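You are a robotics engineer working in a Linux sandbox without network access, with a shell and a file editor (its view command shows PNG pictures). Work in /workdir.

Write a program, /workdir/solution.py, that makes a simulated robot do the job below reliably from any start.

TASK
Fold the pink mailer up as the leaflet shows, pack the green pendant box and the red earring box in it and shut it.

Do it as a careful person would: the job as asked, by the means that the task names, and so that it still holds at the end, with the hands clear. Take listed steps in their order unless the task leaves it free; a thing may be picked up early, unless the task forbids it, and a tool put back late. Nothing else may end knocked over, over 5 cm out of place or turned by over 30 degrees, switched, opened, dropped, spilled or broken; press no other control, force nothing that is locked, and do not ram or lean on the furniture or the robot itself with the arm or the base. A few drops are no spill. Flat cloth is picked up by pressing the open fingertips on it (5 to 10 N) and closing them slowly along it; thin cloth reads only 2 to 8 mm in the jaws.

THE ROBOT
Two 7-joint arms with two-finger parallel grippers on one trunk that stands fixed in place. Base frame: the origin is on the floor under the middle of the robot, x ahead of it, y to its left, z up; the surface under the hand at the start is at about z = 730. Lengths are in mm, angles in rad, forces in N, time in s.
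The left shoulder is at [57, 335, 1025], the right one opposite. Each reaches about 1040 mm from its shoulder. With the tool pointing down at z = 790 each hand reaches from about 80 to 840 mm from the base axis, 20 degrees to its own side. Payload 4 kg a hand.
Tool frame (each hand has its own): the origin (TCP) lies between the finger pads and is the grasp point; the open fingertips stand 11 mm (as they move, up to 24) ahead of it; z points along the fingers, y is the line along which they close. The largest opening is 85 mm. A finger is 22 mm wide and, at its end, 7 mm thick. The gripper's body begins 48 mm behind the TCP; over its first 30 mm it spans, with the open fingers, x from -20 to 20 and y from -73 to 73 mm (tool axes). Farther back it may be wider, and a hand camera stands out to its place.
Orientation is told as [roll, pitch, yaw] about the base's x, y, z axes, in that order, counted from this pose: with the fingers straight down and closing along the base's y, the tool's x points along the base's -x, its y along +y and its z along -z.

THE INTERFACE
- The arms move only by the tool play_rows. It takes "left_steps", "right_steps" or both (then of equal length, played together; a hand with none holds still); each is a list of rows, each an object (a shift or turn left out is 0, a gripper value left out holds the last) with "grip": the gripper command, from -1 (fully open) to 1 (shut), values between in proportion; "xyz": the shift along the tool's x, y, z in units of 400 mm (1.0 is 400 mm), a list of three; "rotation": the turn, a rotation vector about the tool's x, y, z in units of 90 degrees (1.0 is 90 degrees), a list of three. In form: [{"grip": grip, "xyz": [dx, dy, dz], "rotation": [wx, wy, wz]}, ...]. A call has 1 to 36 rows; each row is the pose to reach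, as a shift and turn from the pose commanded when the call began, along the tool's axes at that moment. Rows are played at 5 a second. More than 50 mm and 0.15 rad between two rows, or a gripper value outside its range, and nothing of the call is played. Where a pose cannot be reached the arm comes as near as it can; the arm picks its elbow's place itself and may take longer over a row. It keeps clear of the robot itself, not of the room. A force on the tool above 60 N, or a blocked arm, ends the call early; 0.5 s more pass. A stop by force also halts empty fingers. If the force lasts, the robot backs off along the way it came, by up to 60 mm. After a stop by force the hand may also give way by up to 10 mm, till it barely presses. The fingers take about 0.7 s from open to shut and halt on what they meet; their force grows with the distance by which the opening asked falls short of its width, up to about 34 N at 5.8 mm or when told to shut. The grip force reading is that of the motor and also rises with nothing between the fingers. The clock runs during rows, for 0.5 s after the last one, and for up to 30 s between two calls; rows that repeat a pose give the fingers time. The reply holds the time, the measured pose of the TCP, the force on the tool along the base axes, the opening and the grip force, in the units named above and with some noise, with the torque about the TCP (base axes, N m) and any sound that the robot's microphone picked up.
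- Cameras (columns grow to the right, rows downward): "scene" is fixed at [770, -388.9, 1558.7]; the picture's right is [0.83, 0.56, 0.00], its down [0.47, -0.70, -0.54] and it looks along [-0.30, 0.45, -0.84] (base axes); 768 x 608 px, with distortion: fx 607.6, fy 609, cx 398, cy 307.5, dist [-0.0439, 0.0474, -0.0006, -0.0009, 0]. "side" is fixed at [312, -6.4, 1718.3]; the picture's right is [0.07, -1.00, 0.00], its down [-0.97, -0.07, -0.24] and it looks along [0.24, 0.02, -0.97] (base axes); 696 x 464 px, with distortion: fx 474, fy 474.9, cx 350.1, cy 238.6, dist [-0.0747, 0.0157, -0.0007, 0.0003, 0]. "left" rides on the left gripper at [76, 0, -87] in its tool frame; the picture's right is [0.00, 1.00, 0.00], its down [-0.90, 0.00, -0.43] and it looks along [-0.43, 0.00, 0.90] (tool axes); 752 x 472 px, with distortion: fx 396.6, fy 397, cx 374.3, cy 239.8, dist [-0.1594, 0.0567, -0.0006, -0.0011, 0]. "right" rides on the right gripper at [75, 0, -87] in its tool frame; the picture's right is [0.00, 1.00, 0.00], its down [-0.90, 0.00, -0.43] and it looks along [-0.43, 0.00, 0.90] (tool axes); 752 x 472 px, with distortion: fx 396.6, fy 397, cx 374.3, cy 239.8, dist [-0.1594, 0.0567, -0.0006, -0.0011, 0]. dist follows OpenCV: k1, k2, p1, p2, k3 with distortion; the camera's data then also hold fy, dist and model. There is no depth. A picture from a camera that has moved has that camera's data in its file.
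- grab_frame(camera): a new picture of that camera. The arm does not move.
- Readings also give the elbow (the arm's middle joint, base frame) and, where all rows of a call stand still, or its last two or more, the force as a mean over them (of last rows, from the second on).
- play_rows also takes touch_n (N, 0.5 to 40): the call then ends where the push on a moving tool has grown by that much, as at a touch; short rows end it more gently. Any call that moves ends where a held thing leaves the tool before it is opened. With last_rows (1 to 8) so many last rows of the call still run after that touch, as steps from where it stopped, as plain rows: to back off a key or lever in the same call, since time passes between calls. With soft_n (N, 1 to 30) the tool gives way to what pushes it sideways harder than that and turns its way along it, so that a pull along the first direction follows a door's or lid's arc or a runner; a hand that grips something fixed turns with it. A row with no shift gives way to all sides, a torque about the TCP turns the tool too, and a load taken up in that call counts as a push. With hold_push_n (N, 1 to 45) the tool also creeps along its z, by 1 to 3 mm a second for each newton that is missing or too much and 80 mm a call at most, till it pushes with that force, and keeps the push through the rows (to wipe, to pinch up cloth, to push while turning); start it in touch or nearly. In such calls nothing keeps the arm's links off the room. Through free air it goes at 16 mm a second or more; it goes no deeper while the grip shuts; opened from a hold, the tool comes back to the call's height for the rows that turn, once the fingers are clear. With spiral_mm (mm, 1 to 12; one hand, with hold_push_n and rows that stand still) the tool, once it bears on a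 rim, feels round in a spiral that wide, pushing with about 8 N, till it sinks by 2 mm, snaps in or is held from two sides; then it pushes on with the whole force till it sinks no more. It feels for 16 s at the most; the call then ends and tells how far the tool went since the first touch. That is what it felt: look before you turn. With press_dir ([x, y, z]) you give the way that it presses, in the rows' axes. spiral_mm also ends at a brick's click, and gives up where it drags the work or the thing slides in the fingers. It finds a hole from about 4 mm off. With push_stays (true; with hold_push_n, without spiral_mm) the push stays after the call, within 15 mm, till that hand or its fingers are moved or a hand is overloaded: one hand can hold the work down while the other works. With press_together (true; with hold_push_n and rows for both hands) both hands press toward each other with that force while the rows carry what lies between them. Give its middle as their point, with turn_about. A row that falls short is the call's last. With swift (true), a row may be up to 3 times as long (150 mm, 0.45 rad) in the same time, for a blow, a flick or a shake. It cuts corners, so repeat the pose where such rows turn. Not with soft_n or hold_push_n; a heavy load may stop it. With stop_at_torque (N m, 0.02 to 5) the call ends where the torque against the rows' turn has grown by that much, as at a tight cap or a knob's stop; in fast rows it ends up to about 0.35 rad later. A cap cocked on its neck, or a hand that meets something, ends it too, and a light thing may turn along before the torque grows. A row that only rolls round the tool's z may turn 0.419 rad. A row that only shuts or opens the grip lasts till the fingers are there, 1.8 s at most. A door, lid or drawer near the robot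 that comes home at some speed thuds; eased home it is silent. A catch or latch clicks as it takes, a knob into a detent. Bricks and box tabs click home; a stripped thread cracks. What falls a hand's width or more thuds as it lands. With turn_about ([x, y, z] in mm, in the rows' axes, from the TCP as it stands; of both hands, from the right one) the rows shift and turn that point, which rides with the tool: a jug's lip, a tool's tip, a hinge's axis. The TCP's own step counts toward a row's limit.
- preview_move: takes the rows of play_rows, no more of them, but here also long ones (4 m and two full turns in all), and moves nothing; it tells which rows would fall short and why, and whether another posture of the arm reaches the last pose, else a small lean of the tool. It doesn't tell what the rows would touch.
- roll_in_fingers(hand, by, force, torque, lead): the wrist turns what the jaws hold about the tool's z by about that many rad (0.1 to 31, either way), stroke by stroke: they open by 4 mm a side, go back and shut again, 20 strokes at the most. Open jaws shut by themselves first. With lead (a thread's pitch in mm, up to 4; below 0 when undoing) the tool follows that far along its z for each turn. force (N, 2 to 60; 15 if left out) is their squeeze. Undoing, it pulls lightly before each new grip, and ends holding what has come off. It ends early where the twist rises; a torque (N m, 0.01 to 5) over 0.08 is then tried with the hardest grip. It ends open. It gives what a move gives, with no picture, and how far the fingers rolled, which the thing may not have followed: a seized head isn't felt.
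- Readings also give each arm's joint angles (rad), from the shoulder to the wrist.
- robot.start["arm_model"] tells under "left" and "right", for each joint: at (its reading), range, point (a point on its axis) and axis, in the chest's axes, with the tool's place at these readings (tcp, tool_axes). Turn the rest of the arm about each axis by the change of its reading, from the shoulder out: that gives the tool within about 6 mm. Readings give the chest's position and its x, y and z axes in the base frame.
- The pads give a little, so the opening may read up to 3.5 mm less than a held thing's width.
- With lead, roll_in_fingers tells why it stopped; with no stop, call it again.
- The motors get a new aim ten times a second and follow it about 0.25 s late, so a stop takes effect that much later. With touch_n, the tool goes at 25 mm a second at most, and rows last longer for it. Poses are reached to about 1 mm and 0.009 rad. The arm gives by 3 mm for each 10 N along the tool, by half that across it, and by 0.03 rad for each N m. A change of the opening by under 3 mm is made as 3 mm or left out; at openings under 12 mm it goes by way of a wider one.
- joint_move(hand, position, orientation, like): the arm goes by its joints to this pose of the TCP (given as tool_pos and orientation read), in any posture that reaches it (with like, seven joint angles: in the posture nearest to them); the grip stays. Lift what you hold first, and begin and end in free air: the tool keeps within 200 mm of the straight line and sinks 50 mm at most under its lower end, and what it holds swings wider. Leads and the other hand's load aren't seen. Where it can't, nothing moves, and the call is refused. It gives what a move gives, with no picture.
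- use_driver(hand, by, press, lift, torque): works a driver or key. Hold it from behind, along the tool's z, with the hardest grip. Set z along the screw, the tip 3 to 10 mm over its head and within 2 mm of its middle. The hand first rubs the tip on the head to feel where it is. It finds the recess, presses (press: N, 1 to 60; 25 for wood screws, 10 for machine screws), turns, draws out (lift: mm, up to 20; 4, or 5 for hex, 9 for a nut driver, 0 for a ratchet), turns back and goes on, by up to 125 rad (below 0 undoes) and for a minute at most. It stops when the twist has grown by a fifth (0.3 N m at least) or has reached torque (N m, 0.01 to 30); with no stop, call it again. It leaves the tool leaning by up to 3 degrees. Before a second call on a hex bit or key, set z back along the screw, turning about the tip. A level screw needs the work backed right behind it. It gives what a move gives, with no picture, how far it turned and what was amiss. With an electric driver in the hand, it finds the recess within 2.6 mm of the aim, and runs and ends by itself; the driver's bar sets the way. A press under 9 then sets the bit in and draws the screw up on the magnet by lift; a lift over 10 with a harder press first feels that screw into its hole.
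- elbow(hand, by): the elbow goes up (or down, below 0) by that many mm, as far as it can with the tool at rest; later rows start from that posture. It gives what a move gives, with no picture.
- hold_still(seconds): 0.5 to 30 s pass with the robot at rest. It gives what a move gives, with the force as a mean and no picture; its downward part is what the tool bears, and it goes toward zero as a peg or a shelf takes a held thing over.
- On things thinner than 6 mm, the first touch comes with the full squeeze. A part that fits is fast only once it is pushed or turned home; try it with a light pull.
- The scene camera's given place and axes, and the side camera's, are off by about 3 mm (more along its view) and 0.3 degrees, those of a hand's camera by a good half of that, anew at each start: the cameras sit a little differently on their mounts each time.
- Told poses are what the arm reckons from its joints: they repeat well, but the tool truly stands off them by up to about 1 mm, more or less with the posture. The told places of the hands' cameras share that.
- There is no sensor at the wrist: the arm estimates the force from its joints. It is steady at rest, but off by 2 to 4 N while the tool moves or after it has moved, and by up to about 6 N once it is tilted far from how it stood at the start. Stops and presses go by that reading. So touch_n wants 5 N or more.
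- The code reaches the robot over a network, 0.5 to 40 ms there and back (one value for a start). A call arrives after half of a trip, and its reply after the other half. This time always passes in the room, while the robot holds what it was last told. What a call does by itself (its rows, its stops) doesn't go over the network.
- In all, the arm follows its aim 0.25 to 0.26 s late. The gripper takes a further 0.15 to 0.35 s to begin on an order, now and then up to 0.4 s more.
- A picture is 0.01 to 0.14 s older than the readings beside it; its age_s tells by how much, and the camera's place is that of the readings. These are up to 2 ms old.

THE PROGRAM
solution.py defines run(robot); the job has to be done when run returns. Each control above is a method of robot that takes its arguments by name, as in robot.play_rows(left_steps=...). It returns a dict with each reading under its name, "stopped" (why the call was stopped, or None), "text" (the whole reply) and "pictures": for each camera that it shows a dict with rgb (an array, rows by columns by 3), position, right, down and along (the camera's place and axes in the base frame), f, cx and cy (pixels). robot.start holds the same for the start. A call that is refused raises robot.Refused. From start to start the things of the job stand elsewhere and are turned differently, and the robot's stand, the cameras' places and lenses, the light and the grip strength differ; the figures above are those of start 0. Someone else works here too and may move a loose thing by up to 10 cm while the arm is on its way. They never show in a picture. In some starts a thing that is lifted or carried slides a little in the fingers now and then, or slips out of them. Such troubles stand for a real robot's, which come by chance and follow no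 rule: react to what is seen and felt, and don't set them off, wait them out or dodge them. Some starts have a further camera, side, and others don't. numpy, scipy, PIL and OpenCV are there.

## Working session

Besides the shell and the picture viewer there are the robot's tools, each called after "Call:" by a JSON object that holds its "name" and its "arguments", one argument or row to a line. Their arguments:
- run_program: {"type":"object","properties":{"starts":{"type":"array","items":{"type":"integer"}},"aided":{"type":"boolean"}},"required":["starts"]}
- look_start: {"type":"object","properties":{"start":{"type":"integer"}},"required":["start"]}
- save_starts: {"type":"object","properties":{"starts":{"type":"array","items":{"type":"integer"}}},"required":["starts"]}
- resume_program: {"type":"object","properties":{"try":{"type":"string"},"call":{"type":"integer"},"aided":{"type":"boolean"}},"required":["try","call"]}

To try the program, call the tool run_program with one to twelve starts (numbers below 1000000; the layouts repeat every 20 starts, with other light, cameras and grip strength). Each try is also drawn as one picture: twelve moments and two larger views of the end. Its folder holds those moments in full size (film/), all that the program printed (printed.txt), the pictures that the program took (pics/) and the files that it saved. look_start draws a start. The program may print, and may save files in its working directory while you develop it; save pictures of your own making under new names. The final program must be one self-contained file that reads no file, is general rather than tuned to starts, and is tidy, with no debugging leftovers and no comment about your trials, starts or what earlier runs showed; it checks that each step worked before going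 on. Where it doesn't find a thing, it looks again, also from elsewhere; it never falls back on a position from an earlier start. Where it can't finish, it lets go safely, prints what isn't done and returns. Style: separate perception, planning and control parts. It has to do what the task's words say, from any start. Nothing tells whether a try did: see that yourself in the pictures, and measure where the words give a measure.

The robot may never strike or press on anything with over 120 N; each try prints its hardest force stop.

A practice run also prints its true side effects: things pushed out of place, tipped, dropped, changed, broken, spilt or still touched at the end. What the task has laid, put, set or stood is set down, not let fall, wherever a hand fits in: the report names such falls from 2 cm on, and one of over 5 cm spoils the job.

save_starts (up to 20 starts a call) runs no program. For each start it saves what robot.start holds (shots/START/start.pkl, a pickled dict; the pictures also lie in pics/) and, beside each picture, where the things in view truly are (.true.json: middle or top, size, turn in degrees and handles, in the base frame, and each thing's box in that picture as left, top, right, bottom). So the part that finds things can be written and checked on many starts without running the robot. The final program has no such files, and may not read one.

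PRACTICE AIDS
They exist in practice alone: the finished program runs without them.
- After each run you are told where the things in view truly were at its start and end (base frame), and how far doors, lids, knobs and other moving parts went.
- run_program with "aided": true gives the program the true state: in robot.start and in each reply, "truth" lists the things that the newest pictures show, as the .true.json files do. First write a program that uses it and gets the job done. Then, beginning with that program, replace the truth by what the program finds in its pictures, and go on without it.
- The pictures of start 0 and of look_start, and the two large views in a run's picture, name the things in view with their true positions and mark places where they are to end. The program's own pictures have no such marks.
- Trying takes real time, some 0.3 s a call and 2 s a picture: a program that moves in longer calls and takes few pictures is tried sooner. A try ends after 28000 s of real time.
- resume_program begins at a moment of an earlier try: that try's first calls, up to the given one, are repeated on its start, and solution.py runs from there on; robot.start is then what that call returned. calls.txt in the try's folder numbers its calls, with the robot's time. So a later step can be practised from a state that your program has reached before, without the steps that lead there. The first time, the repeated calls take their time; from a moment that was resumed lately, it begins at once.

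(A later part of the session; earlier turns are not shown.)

```bash
cd /workdir/dev; cat d_ctl.py e_steps.py dev_truth.py dev_job.py
```

```text
# ---------------------------------------------------------------- control

ROWS_PER_CALL = 36
ARM_GIVE = 0.5


class Hands:
    """Moves the two hands along poses in the bench frame and keeps their readings."""

    def __init__(self, robot):
        self.robot = robot
        self.reading = robot.start
        self.aim = {hand: self.measured(hand) for hand in SIGN}
        self.unloaded = {}

    def measured(self, hand):
        turned = Rotation.from_euler("xyz", self.reading[hand + "_orientation"]).as_matrix()
        axes = TO_BENCH @ turned @ np.diag([-1.0, 1.0, -1.0])
        return Pose.of_tool(hand, from_base(self.reading[hand + "_tool_pos"]), axes, self.opening(hand))

    def opening(self, hand):
        return float(np.clip(self.reading[hand + "_width"], 0, FULL_OPENING))

    def force(self, hand):
        return TO_BENCH @ np.asarray(self.reading[hand + "_ft_force"], float)

    def resync(self, hand):
        """Takes the place that the hand has reached as its aim."""
        aim, real = self.aim[hand], self.measured(hand)
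        tip = real.tcp + real.axes[:, 2] * tip_reach(aim.opening)
        self.aim[hand] = real.but(tip=tip, opening=aim.opening, squeeze=aim.squeeze)

    def rows(self, hand, poses):
        tcp, axes = self.aim[hand].tcp, self.aim[hand].axes
        return [{"xyz": (axes.T @ (pose.tcp - tcp) / 400).tolist(),
                 "rotation": (Rotation.from_matrix(axes.T @ pose.axes).as_rotvec() / (np.pi / 2)).tolist(),
                 "grip": 1.0 if pose.squeeze else float(np.clip(1 - 2 * pose.opening / FULL_OPENING, -1, 1))}
                for pose in poses]

    def play(self, poses, carrying=False, **options):
        """Plays equally long lists of poses, one for each moving hand; tells why it ended early, or None.
        Card that shifts in the fingers ends nothing, unless a thing is being carried."""
        first, count = 0, len(next(iter(poses.values())))
        while first < count:
            batch = {hand: some[first:first + ROWS_PER_CALL] for hand, some in poses.items()}
            steps = {hand + "_steps": self.rows(hand, some) for hand, some in batch.items()}
            self.reading = self.robot.play_rows(**steps, **options)
            ended = self.reading["stopped"] or ("out of reach" if "out of reach" in self.reading["text"] else None)
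            self.aim.update({hand: some[-1] for hand, some in batch.items()})
            bearing = {hand: [self.aim[hand]] for hand in self.unloaded if hand not in batch}
            for hand in SIGN if self.reading["stopped"] else batch if ended or "hold_push_n" in options else ():
                self.resync(hand)
            if not ended:
                first += ROWS_PER_CALL
            elif "left the tool" in ended and not carrying:
                row = re.search(r"row (\d+)", ended)
                rest = {hand: some[first + (int(row[1]) - 1 if row else 0):] for hand, some in poses.items()}
                if bearing:
                    self.move_both(bearing, pace=10)
                return self.move_both(rest, **options)
            else:
                return ended
        return None

    def move_both(self, ways, pace=45.0, turning=8.0, **options):
        """Takes each hand through its list of poses, in step, by at most pace mm and turning degrees a row."""
        last = {hand: self.aim[hand] for hand in ways}
        poses = {hand: [] for hand in ways}
        for index in range(max(len(way) for way in ways.values())):
            goal = {hand: way[min(index, len(way) - 1)] for hand, way in ways.items()}
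            count = max(rows_between(last[hand], goal[hand], pace, turning) for hand in ways)
            for hand in ways:
                poses[hand] += [last[hand].toward(goal[hand], (row + 1) / count) for row in range(count)]
            last = goal
        return self.play(poses, **options)

    def move(self, hand, *way, **options):
        return self.move_both({hand: way}, **options)

    def press(self, hand, force):
        """From just over a surface, bears on it with that force and with next to none along it."""
        self.unloaded[hand] = self.aim[hand]
        wanted = self.force(hand) + vec(0, 0, force)
        inward = SHOULDER[hand] - self.aim[hand].tip[:2]
        shift = vec(*inward / np.linalg.norm(inward) * 0.12 * force, -2 - 0.42 * force)
        for _ in range(4):
            self.move(hand, *[self.aim[hand].shifted(*shift)] * 2, pace=8)
            shift = (self.force(hand) - wanted) * ARM_GIVE
            if np.linalg.norm(shift) < 2:
                break

    def ease(self, hand, height=0.0):
        """Ends a press and lifts the hand."""
        free = self.unloaded.pop(hand)
        self.move(hand, free, free.shifted(z=height), pace=14)

    def push_along(self, hand, poses, direction, force):
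        """Follows poses while pushing that way with a steady force, then backs off."""
        self.play({hand: poses}, hold_push_n=force, press_dir=(self.aim[hand].axes.T @ direction).tolist())
        self.move(hand, self.aim[hand].shifted(*-direction * (ARM_GIVE * force + 12)), pace=10)
        self.resync(hand)

    def wait(self, seconds):
        self.reading = self.robot.hold_still(seconds=seconds)


def rows_between(start, end, pace, turning):
    angle = np.hypot(abs(end.twist - start.twist), np.linalg.norm(end.lean - start.lean))
    shift = np.linalg.norm(end.tip - start.tip) / pace
    swing = (np.linalg.norm(end.tip - start.tip) + 24 * np.radians(angle) + abs(end.opening - start.opening) / 5) / 48
    return max(1, int(np.ceil(max(shift, swing, angle / turning) - 1e-6)))


# ---------------------------------------------------------------- the job

class Job:
    def __init__(self, hands, eyes):
        self.hands, self.eyes = hands, eyes
        self.place = None

    def at(self, hand, pose):
        """A pose in the mailer's frame as that hand's pose in the bench frame."""
        x, y, yaw = self.place
        turned = spin(yaw)
        return pose.but(tip=turned @ pose.tip + vec(x, y, 0), twist=in_range(hand, pose.twist + yaw),
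                        lean=turned[:2, :2] @ pose.lean)

    def follow(self, hand, poses, **options):
        return self.hands.move(hand, *[self.at(hand, pose) for pose in poses], **options)

    def travel(self, goals, height=CLEAR_HEIGHT):
        """Brings hands up, over and down to poses in the bench frame."""
        ways = {}
        for hand, goal in goals.items():
            start = self.hands.aim[hand]
            ways[hand] = [start.at_height(max(start.tip[2], height)), goal.at_height(max(goal.tip[2], height)), goal]
        self.hands.move_both(ways)

    def hold_down(self, hand, pose, force):
        self.follow(hand, [pose.shifted(z=2)], pace=25)
        self.hands.press(hand, force)

    def lift_edge(self, hand, first, second, direction):
        self.follow(hand, first[:1], pace=12)
        self.hands.push_along(hand, [self.at(hand, pose) for pose in first], spin(self.place[2]) @ direction, 11)
        self.follow(hand, [second[0].at_height(30), second[0]], pace=15); self.show('ajar')
        self.follow(hand, second[1:], pace=4)

    def raise_front_wall(self):
        holder = LEFT if self.place[2] > 12 else RIGHT
        pusher, sign = OTHER[holder], SIGN[holder]
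        hold = Pose((38, 32, 5), -180, (32, 6)).mirrored(sign)
        first, second, fold = front_lifting_ways(26 * sign)
        self.travel({holder: self.at(holder, hold.at_height(40)), pusher: self.at(pusher, second[0].at_height(40))})
        self.hold_down(holder, hold, 42); self.show('held')
        self.lift_edge(pusher, first, second, vec(0, 1, 0)); self.show('lifted')
        self.follow(pusher, fold, pace=8)
        self.hands.wait(2); self.show('up')
        self.follow(pusher, fold[-2::-1] + [fold[0].shifted(y=-15), fold[0].shifted(y=-15, z=50)], pace=15)
        self.hands.ease(holder, 25); self.show('done')

    def slide_to(self, goal):
        hand = LEFT
        wide = front_pinch(0, 78, 60).shifted(y=-8, z=4)
        self.travel({hand: self.at(hand, wide), RIGHT: Pose((goal[0] + 260, goal[1] + 100, 170), -180, (25, 0))}, height=90)
        pinch = front_pinch(0, 78)
        self.follow(hand, [pinch.but(opening=30, squeeze=False)] * 2 + [pinch] * 5); self.show('pinched')
        start, way = vec(*self.place), []
        for share in np.linspace(0, 1, 7):
            self.place = start + share * (vec(*goal) - start)
            way.append(self.at(hand, pinch.shifted(z=4)))
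        self.hands.move(hand, *way, self.at(hand, pinch), pace=12, turning=3); self.show('slid')

    def raise_back_wall(self):
        hold = Pose((50, 190, 5), -180, (28, 8))
        self.travel({RIGHT: self.at(RIGHT, hold.at_height(40))})
        self.hold_down(RIGHT, hold, 20); self.show('held')
        way = [front_pinch(floor, wall, sunk=sunk) for floor, wall, sunk in
               ((0, 78, 0), (15, 85, 0), (30, 92, 0), (45, 99, 0.5), (60, 106, 1), (75, 112, 1.5), (90, 116, 2),
                (102, 118, 2), (115, 120, 2))]
        self.follow(LEFT, way[1:], pace=12)
        self.hands.wait(5); self.show('over')
        self.follow(LEFT, way[-2:4:-1] + [front_pinch(66, 110)], pace=14); self.show('eased')
        self.hands.ease(RIGHT)
        self.follow(RIGHT, [hold.shifted(x=20, z=25), hold.shifted(x=150, z=50)], pace=25); self.show('off')
        self.follow(LEFT, [front_pinch(floor, 110) for floor in (52, 39, 26, 13, 0, 0, 0, 0, 0, 0)], pace=14); self.show('down')
        self.follow(LEFT, [front_pinch(0, wall) for wall in (96, 84, 72)], pace=14)
        free = front_pinch(0, 72, 60).shifted(y=-6, z=4)
        self.follow(LEFT, [free] * 4 + [free.backed(60)]); self.show('let go')

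    def overbend_walls(self):
        holder, pusher = RIGHT, LEFT
        hold = side_hold(True)
        fold = overbending_way(1, 45, [0] * 7)
        ready = face_at(1, 45, 120, 30, side_lean=-12)
        self.travel({holder: self.at(holder, hold.at_height(40)), pusher: self.at(pusher, ready)}, height=90)
        self.hold_down(holder, hold, 42); self.show('held')
        self.follow(pusher, fold, pace=10)
        self.hands.wait(7); self.show('front over')
        self.follow(pusher, fold[-2:0:-1] + [fold[1].at_height(90)], pace=15); self.show('front done')
        fold = overbending_way(-1, 45, (32, 32, 28, 20, 12, 5, 0))
        fold = fold[2:]
        behind = face_at(-1, 45, 215, 150, side_lean=-12)
        self.follow(pusher, [face_at(1, 45, 60, 255, side_lean=-12), behind.at_height(255), behind], pace=40); self.show('behind')
        self.follow(pusher, [face_at(-1, 45, *q, side_lean=-12) for q in ((150, 140, 15), (110, 140, 28), (76, 140, 32), (66, 90, 32))], pace=10); self.show('in')
        self.follow(pusher, fold, pace=10)
        self.hands.wait(7); self.show('back over')
        self.follow(pusher, fold[-2::-1] + [fold[0].shifted(y=35, z=10)], pace=15)
        self.hands.ease(holder, 25); self.show('done')


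    def swap(self, goals):
        """Brings hands out to their own sides of the standing mailer, turns them there and takes them in
        to poses in its frame."""
        ways = {}
        for hand, goal in goals.items():
            start, goal = self.hands.aim[hand], self.at(hand, goal)
            park = self.at(hand, Pose((215 * SIGN[hand], -25, 130), 0))
            ways[hand] = [start.at_height(max(start.tip[2], 95)), park.but(twist=start.twist, opening=start.opening),
                          park.but(twist=goal.twist, opening=goal.opening), goal.at_height(max(goal.tip[2], 95)), goal]
        self.hands.move_both(ways)

    def fold_ears(self, hand):
        sign = SIGN[hand]
        hold = floor_hold().mirrored(sign)
        front, back = ([pose.mirrored(sign) for pose in ear_way(way_in)] for way_in in (1, -1))
        self.swap({OTHER[hand]: hold.at_height(40), hand: front[0].shifted(x=35 * sign, z=12)})
        self.hold_down(OTHER[hand], hold, 30); self.show('held')
        for way in (front, back):
            self.follow(hand, [way[0].shifted(x=35 * sign, z=12)], pace=30)
            self.follow(hand, way, pace=10)
            self.hands.wait(5); self.show('over')
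            self.follow(hand, way[-2:4:-1] + [way[5].shifted(x=45 * sign, z=12)], pace=16); self.show('ear')
        self.hands.ease(OTHER[hand], 10)

    def fold_side(self, hand, pinched):
        sign = SIGN[hand]
        hold = floor_hold().mirrored(sign)
        first, second, roll = ([pose.mirrored(sign) for pose in way] for way in (*side_lifting_ways(), rolling_way()))
        if pinched:
            self.swap({hand: second[0].at_height(40)})
            self.hands.press(OTHER[hand], 25)
        else:
            self.swap({OTHER[hand]: hold.at_height(40), hand: second[0].at_height(40)})
            self.hold_down(OTHER[hand], hold, 42)
        self.show('held')
        self.lift_edge(hand, first, second[:6], vec(-sign, 0, 0)); self.show('lifted')
        self.follow(hand, second[6:], pace=8); self.show('push')
        self.follow(hand, [second[-1].shifted(x=110 * sign, z=30)], pace=20); self.show('set')
        self.follow(hand, [roll[0].shifted(x=50 * sign), roll[0].shifted(x=15 * sign)], pace=20)
        self.follow(hand, roll[:6], pace=8); self.show('roll')
        for p in roll[6:]: self.follow(hand, [p], pace=8); self.show('roll')
        self.follow(hand, [roll[-1].but(tip=(80 * sign, SIDE_Y, 28), lean=(3 * sign, -3), opening=9, squeeze=True)] * 6); self.show('squeezed')
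        self.hands.ease(OTHER[hand], 0 if pinched else 10)

import pickle, time
SHORT={'front wall':'front','back wall':'back','lid':'lid','tuck flap':'flap'}
for _s in('left','right'):
    for _a,_b in(('front ear','front ear'),('back ear','back ear'),('outer wall','outer'),('wall top','top'),('inner wall','inner'),('lid wing','wing')): SHORT[f'{_s} {_a}']=f'{_s} {_b}'
class Spy:
    """wraps the robot, remembers the truth"""
    def __init__(s,robot):
        s.r=robot; s.start=robot.start; s.Refused=robot.Refused; s.truth={}; s.fresh={}; s.n=0; s.note(robot.start)
    def note(s,r):
        t=r.get('truth')
        if t:
            if isinstance(t,dict): t=t.get('things',[])
            s.fresh={x['name']:x for x in t}; s.truth.update(s.fresh)
        if 't' in r: s.t=r['t']
        return r
    def __getattr__(s,n):
        f=getattr(s.r,n)
        def g(**k):
            r=s.note(f(**k)); s.n+=1
            if n!='preview_move':
                ex=[l[:160] for l in r.get('text','').split('\n') if any(w in l for w in('sound','short','reach','click'))]
                if r.get('stopped') or ex: print(f'  #{s.n} {n}:',(r.get('stopped') or '')[:100],ex or '')
            return r
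        return g
    def angles(s,src=None): return {SHORT[n[12:]]:t['now'] for n,t in (src or s.truth).items() if n[12:] in SHORT and n.startswith('pink mailer')}
    def place(s,n='pink mailer'):
        t=s.truth[n]; return (*from_base(t['centre'])[:2],t['yaw']+90)
    def line(s):
        ab=lambda n:''.join(w[0] for w in n.split()).upper() if ' ' in n else n
        fr=s.angles(s.fresh); m=s.truth['pink mailer']
        return ' '.join(f"{ab(n)}={a:.0f}{'' if n in fr else '?'}" for n,a in sorted(s.angles().items()) if abs(a)>1.5)+' |%.0f %.0f %.0f'%s.place()+(f" tilt{m['tilt']}" if m['tilt'] else '')+('' if 'pink mailer' in s.fresh else '?')
    def pic(s,cam,name=None):
        p=s.grab_frame(camera=cam)['pictures'][cam]
        if name: cv2.imwrite(name+'.png',p['rgb'][...,::-1]); pickle.dump((p,s.truth),open(name+'.pkl','wb'))
        return p
def put(place,pose):
    R=spin(place[2]); return pose.but(tip=R@pose.tip+vec(place[0],place[1],0),twist=pose.twist+place[2],lean=R[:2,:2]@pose.lean)
class DevJob(Job):
    frames=[]; quiet=()
    def __init__(s,robot):
        s.spy=Spy(robot); Job.__init__(s,Hands(s.spy),None); s.rep=type(robot).__name__=='Replica'
    def look(s,cam='side'):
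        s.spy.pic(cam); s.place=s.spy.place()
    def show(s,n):
        if s.rep: s.frames.append((n,s.spy.r.snap()))
        if s.quiet and n not in s.quiet: return
        R=spin(-s.place[2]); F=lambda h:'%.0f,%.0f,%.0f'%tuple(R@s.hands.force(h)); P=lambda h:'%.0f,%.0f,%.0f'%tuple(R@(s.hands.measured(h).tip-vec(*s.place[:2],0)))
        if s.rep:
            print(n,s.changes(),' '.join(w for w in s.spy.r.report().replace(' ear','E').replace('right ','r').replace('left ','l').split(' ') if not(w[1:6]=='.pad>' and 30<float(w.split(':')[1])<47))); return
        print(f"{n} #{s.spy.n} t{s.spy.t:.0f} L[{P(LEFT)}|{F(LEFT)}] R[{P(RIGHT)}|{F(RIGHT)}]",s.changes())
    def changes(s):
        A=s.spy.angles(); prev=getattr(s,'prev',{}); ab=lambda n:''.join(w[0] for w in n.split()).upper() if ' ' in n else n
        ch={n:a for n,a in sorted(A.items()) if abs(a-prev.get(n,0))>1.2}; s.prev={**prev,**ch}
        return ' '.join(f'{ab(n)}={a:.0f}' for n,a in ch.items())+' |'+s.spy.line().split('|')[1]+' w%.0f,%.0f'%(s.hands.opening(LEFT),s.hands.opening(RIGHT))
```

```bash
cd /workdir/dev; echo ------; cat t5.py t4.py t2.py; echo -----; cat model.py geo.py cam.py; ls ../runs | tail -5
```

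```text
------
def run(robot):
    j=DevJob(robot); h=j.hands; j.look(); j.spy.pic('left'); j.spy.pic('scene'); j.look(); j.show('start')
    def sh(n):
        A=j.spy.angles(); o,t,i=(A['left '+k] for k in('outer','top','inner'))
        print(n,o,t,i,'tabX %.1f z %.1f'%(83+65.2*cos(o)+6.8*cos(o+t)+66*cos(o+t+i),1.3+65.2*sin(o)+6.8*sin(o+t)+66*sin(o+t+i)),h.force(LEFT).round(),h.measured(LEFT).tip[0].round(1),[l for l in h.reading['text'].split('\n') if not l.startswith(('left','right','chest','t:'))])
    hold=floor_hold(-52).mirrored(-1).but(lean=(16,-2))
    j.follow(RIGHT,[hold.at_height(85).but(opening=44),hold.at_height(85),hold.at_height(30)]); j.hold_down(RIGHT,hold,40); j.show('held')
    P=lambda x,z=6:Pose((-x+11,-4,z),0,(0,-3),0)
    S=lambda x,z=7:Pose((-x-16,-4,z),0,(0,-3),32)
    j.follow(LEFT,[S(66,100),S(66)]); sh('in')
    for x in np.arange(71,84,1.):
        j.follow(LEFT,[S(x)]*2); sh(x)
    for x in np.arange(82,70,-2.):
        j.follow(LEFT,[S(x)]*2); sh(x)
def run(robot):
    j=DevJob(robot); j.look()
    j.follow(LEFT,[face_at(-1,45,130,80,side_lean=-12,lean=25),face_at(-1,45,190,200,side_lean=-12),Pose((-190,170,200),-180),Pose((-215,0,130),-180)])
    j.fold_ears(RIGHT); j.look(); j.fold_ears(LEFT); j.look(); j.fold_side(LEFT,False); print(j.hands.reading['left_width'])
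    j.spy.pic('scene','a'); j.spy.pic('left','b')
def run(robot):
    j=DevJob(robot); j.look(); j.raise_front_wall(); j.look(); j.slide_to((-127,400,0)); j.spy.pic('scene'); j.raise_back_wall(); j.look(); j.show('looked'); j.overbend_walls(); j.look(); j.show('end')
-----
import numpy as np
from scipy.spatial.transform import Rotation as Rot
def V(*a): return np.array(a,float)
def unit(v): return np.asarray(v,float)/np.linalg.norm(v)
def turn(axis,deg): return Rot.from_rotvec(unit(axis)*np.radians(deg)).as_matrix()
X_,Y_,Z_=np.eye(3)
MID=1.3
def sym(half): return half+[(-x,y) for x,y in reversed(half) if x]
def build_panels():
    P={'floor':(None,None,None,sym([(83,-54),(83,54)])),
       'front':('floor',(0,-54),(-1,0),sym([(0,-108),(7,-111),(10,-118),(80,-118),(80,-54)])),
       'back':('floor',(0,54),(1,0),sym([(80,54),(80,119)])),
       'lid':('back',(0,119),(1,0),sym([(71.5,119),(71.5,223.6)])),
       'flap':('lid',(0,223.6),(1,0),sym([(66.5,223.6),(66.5,261),(64,271),(57,278),(47,280.5)]))}
    side={'front ear':('front',80,[(80,-57),(80,-116),(105,-115),(128,-101),(128,-61),(124,-57)]),
          'back ear':('back',80,[(80,57),(124,57),(128,61),(128,102),(105,116),(80,117)]),
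          'outer':('floor',83,[(83,-55),(148.2,-55),(148.2,55),(83,55)]),
          'top':('outer',148.2,[(148.2,-51),(155,-51),(155,51),(148.2,51)]),
          'inner':('top',155,[(155,-51),(217.5,-48),(217.5,48),(155,51)]),
          'wing':('lid',71.5,[(71.5,121.5),(84,123),(95,128),(105,136),(115,147),(126.5,165),(126.5,196),(71.5,217)])}
    for s,sn in((1,'right'),(-1,'left')):
        for n,(par,x,poly) in side.items():
            poly=[(s*a,b) for a,b in poly][::s]
            P[f'{sn} {n}']=(par if par in P else f'{sn} {par}',(s*x,0),(0,-s),poly)
    return P
PANELS=build_panels()
def frames(ang):
    T={}
    for n,(par,piv,ax,poly) in PANELS.items():
        if par is None: T[n]=(np.eye(3),np.zeros(3)); continue
        R=turn(V(*ax,0),ang.get(n,0.)); p=V(*piv,MID); Rp,tp=T[par]
        T[n]=(Rp@R,Rp@(p-R@p)+tp)
    return T
def on(ang,n,x,y,z=MID):
    R,t=frames(ang)[n]; return R@V(x,y,z)+t
def tip_reach(w): return 24-56.9+np.sqrt(57.15**2-(w/2-5.7)**2)
def hand_boxes(w):
    """list of (centre, R, half) in the tool frame"""
    t=tip_reach(w); out=[]; I=np.eye(3)
    def box(x0,x1,y0,y1,z0,z1,name): out.append((V((x0+x1)/2,(y0+y1)/2,(z0+z1)/2),I,np.abs(V(x1-x0,y1-y0,z1-z0))/2,name))
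    def link(a,b,r,hx,name):
        a=V(0,*a);b=V(0,*b);d=unit(b-a); out.append(((a+b)/2,np.column_stack([X_,np.cross(d,X_),d]),V(hx,r,np.linalg.norm(b-a)/2+r*.8),name))
    for s in(1,-1):
        h=w/2
        box(-11,11,s*h,s*(h+6.8),t-37.5,t,'pad'); box(-7.5,7.5,s*(h+6.5),s*(h+13),t-45,t-6,'fing')
        A=(s*(h+7),t-46); Bq=(s*(h+24),t-51.5); C=(s*(56+9*np.sqrt(w/85)),-67-25*w/85)
        link(A,(s*12.7,-83),6.5,19.5,'knuck'); link(A,Bq,6,13,'foll'); link(Bq,C,6,13.5,'coup'); link(C,(s*31,-90),6,9,'drv')
    box(-15,15,-20,20,-75,-49,'palm'); box(-16,16,-41,41,-100,-72,'palm')
    for a in(0,30,60):
        out.append((V(0,0,-215),turn(Z_,a),V(32,32,118),'body'))
    box(-58,-30,-18,18,-125,-82,'block')
    out.append((V(82,0,-100),turn(Y_,-25.5),V(15,16,15),'cam')); out.append((V(55,0,-115),turn(Y_,-25.5),V(22,6,5),'cam'))
    box(36,78,-45,45,-182,-132,'vis')
    return out
import numpy as np,cv2,pickle
from model import *
from scipy.spatial import cKDTree
from functools import lru_cache
R0=np.diag([-1.,1.,-1.])
@lru_cache(None)
def hand_pts(w):
    P=[];N=[]
    for c,R,h,name in hand_boxes(w):
        st=2.5 if name in('pad','fing') else (8 if name in('body','vis') else 4)
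        g=[np.linspace(-a,a,max(2,int(2*a/st)+1)) for a in h]
        G=np.stack(np.meshgrid(*g,indexing='ij'),-1).reshape(-1,3); G=G[(np.abs(np.abs(G)-h)<1e-6).any(1)]
        P.append(G@R.T+c); N+= [name]*len(G)
    return np.vstack(P),np.array(N)
def poly_sd(poly,q):
    poly=np.array(poly,float); a=poly; b=np.roll(poly,-1,0); e=b-a
    d=q[:,None]-a; t=np.clip((d*e).sum(-1)/(e*e).sum(-1),0,1); dist=np.linalg.norm(d-t[...,None]*e,axis=-1).min(1)
    cr=((a[:,1]>q[:,None,1])!=(b[:,1]>q[:,None,1]))&(q[:,None,0]<a[:,0]+(q[:,None,1]-a[:,1])*e[:,0]/np.where(e[:,1]==0,1e-9,e[:,1]))
    return np.where(cr.sum(1)%2==1,-dist,dist)
def world_pts(pose):
    p,R,w=pose; P,N=hand_pts(int(round(w))); return P@R.T+p,N
def clear(pose,ang,lim=8):
    P,N=world_pts(pose); out={}
    i=P[:,2].argmin()
    if P[i,2]<lim: out['table']=(round(P[i,2],1),N[i])
    for n,(R,t) in frames(ang).items():
        q=(P-t)@R; m=np.abs(q[:,2]-MID)<lim+2
        if not m.any(): continue
        s=poly_sd(PANELS[n][3],q[m,:2]); dz=np.abs(q[m,2]-MID)-MID
        d=np.hypot(np.maximum(s,0),np.maximum(dz,0)); pen=(s<0)&(dz<.8)
        for part in set(N[m][d<lim]):
            k=N[m]==part; v=d[k].min()
            if (pen&k).any():
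                zz=q[N==part,2]-MID; v=min(v,-min(zz.max(),-zz.min(),-s[pen&k].min())) 
            key=n if part in('pad',) else n+'*'
            if key not in out or v<out[key][0]: out[key]=(round(v,1),part)
    return {k:f'{v[0]}' +('' if v[1]=='pad' else '/'+v[1]) for k,v in out.items()}
def hand_gap(a,b):
    A,Na=world_pts(a);B,Nb=world_pts(b); d,j=cKDTree(A).query(B); i=d.argmin(); return f'{d[i]:.0f}({Na[j[i]]}-{Nb[i]})'
def render(ang,hands,views=((0,0),(90,0),(0,90),(35,30)),size=380,scale=.8,centre=(0,20,100)):
    faces=[]
    for n,(R,t) in frames(ang).items():
        poly=np.array([(x,y,MID) for x,y in PANELS[n][3]])@R.T+t; faces.append((poly,(170,160,240)))
    for k,(p,R,w) in enumerate(hands):
        for c,Rb,h,name in hand_boxes(w):
            for ax in range(3):
                for s in(-1,1):
                    o=[i for i in range(3) if i!=ax]; q=np.zeros((4,3)); q[:,ax]=s; q[:,o[0]]=[-1,1,1,-1]; q[:,o[1]]=[-1,-1,1,1]
                    faces.append((((q*h)@Rb.T+c)@R.T+p,(60,200,250) if name=='cam' else ((200,140,90),(90,170,90))[k%2]))
    ims=[]
    for az,el in views:
        Rv=turn(X_,el)@turn(Z_,-az); im=np.full((size,size,3),255,np.uint8); zb=np.full((size,size),1e9); yy,xx=np.mgrid[:size,:size]
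        for poly,col in faces:
            q=(poly-centre)@Rv.T*scale; uv=np.c_[q[:,0]+size/2,size/2-q[:,2]]; nrm=np.cross(q[1]-q[0],q[2]-q[0]); nrm/=np.linalg.norm(nrm)+1e-9
            m=np.zeros((size,size),np.uint8); pts=np.round(uv).astype(np.int32); cv2.fillPoly(m,[pts],1); cv2.polylines(m,[pts],True,2); i=m>0
            dep=np.clip(q[0,1]-(nrm[0]*(xx[i]-uv[0,0])-nrm[2]*(yy[i]-uv[0,1]))/(nrm[1] if abs(nrm[1])>1e-3 else 1e-3),q[:,1].min(),q[:,1].max())-(m[i]==2)*.7
            ok=dep<zb[i]; ii=(yy[i][ok],xx[i][ok]); zb[ii]=dep[ok]
            im[ii]=np.where((m[ii]==2)[:,None],np.array(col)*.45,np.array(col)*(.65+.35*abs(nrm[1])))
        if el==0: v=int(size/2+centre[2]*scale); cv2.line(im,(0,v),(size,v),(0,0,0),1)
        ims.append(im)
    return np.hstack(ims)
class Arm:
    def __init__(s,h,start=0):
        st=pickle.load(open(f'/workdir/shots/{start}/start.pkl','rb')); m=st['arm_model'][h]
        s.at=np.array(m['at']); s.rng=np.array(m['range']); s.pt=np.array(m['point'])+V(0,0,1024.8); s.ax=np.array([unit(a) for a in m['axis']])
        s.tcp=np.array(m['tcp'])+V(0,0,1024.8); s.R=np.array(m['tool_axes']).T; s.q=s.at.copy(); s.h=h
    def fk(s,q):
        R=np.eye(3);t=np.zeros(3);A=[];P=[]
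        for i in range(7):
            a=R@s.ax[i];p=R@s.pt[i]+t;A.append(a);P.append(p)
            Q=Rot.from_rotvec(a*(q[i]-s.at[i])).as_matrix(); R=Q@R; t=Q@(t-p)+p
        return R@s.tcp+t,R@s.R,np.array(A),np.array(P)
    def ik(s,p,R,it=25):
        q=s.q.copy(); mid=s.rng.mean(1); half=(s.rng[:,1]-s.rng[:,0])/2
        for k in range(it):
            c,Rc,A,P=s.fk(q); e=np.r_[(p-c)/300,Rot.from_matrix(R@Rc.T).as_rotvec()]
            if k>2 and np.linalg.norm(e)<1e-3: break
            J=np.vstack([np.cross(A,c-P).T/300,A.T]); u=(q-mid)/half
            Wt=np.ones(7)
            for _ in range(3):
                Ji=(J*Wt).T@np.linalg.inv((J*Wt)@J.T+1e-4*np.eye(6)); dq=Ji@e
                if k<3: dq+=(np.eye(7)-Ji@J)@(-.25*np.sign(u)*np.maximum(np.abs(u)-.85,0)/.15*Wt)*.3
                bad=(np.abs((q+dq-mid)/half)>1)&(Wt>0)
                if not bad.any(): break
                Wt[bad]=1e-4
            q=np.clip(q+dq*min(1,.3/(np.abs(dq).max()+1e-9)),s.rng[:,0],s.rng[:,1])
        c,Rc,A,P=s.fk(q); s.q=q; s.P=P
        return np.linalg.norm(p-c)+300*Rot.from_matrix(R@Rc.T).magnitude(),(half-np.abs(q-mid))
import numpy as np,cv2,pickle,json
def project(p,P):
    P=np.asarray(P,float); d=P-np.array(p['position'])
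    z=d@np.array(p['along']); x=d@np.array(p['right'])/z; y=d@np.array(p['down'])/z
    k1,k2,p1,p2,k3=p.get('dist',[0]*5); r2=x*x+y*y; g=1+k1*r2+k2*r2**2+k3*r2**3
    u=(x*g+2*p1*x*y+p2*(r2+2*x*x))*p['f']+p['cx']; v=(y*g+p1*(r2+2*y*y)+2*p2*x*y)*p.get('fy',p['f'])+p['cy']
    bad=(z<=0)|(r2>2.5)
    return np.stack([np.where(bad,-1e4,u),np.where(bad,-1e4,v)],-1)
def rect(p,o,ex,ey,xr,yr,s,grid=10):
    xs=np.arange(xr[0],xr[1],1/s); ys=np.arange(yr[1],yr[0],-1/s)
    P=np.array(o)+xs[None,:,None]*np.array(ex)+ys[:,None,None]*np.array(ey)
    uv=project(p,P).astype(np.float32)
    im=cv2.remap(np.ascontiguousarray(p['rgb'][...,::-1]),uv[...,0],uv[...,1],cv2.INTER_CUBIC)
    if grid:
        ov=im.copy()
        for x in range(int(np.ceil(xr[0]/grid))*grid,xr[1],grid):
            u=int(round((x-xr[0])*s)); cv2.line(ov,(u,0),(u,im.shape[0]),(255,0,0) if x%50 else (0,160,0),1)
            if x%(2*grid)==0: cv2.putText(im,str(x),(u-12,12),0,.4,(0,0,0),1);cv2.putText(ov,str(x),(u-12,12),0,.4,(0,0,0),1)
        for y in range(int(np.ceil(yr[0]/grid))*grid,yr[1],grid):
            v=int(round((yr[1]-y)*s)); cv2.line(ov,(0,v),(im.shape[1],v),(255,0,0) if y%50 else (0,160,0),1)
            if y%(2*grid)==0: cv2.putText(im,str(y),(0,v+4),0,.4,(0,0,0),1);cv2.putText(ov,str(y),(0,v+4),0,.4,(0,0,0),1)
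        im=cv2.addWeighted(im,.75,ov,.25,0)
    return im
032_start18
033_start18
034_start18
035_start18
036_start18
```

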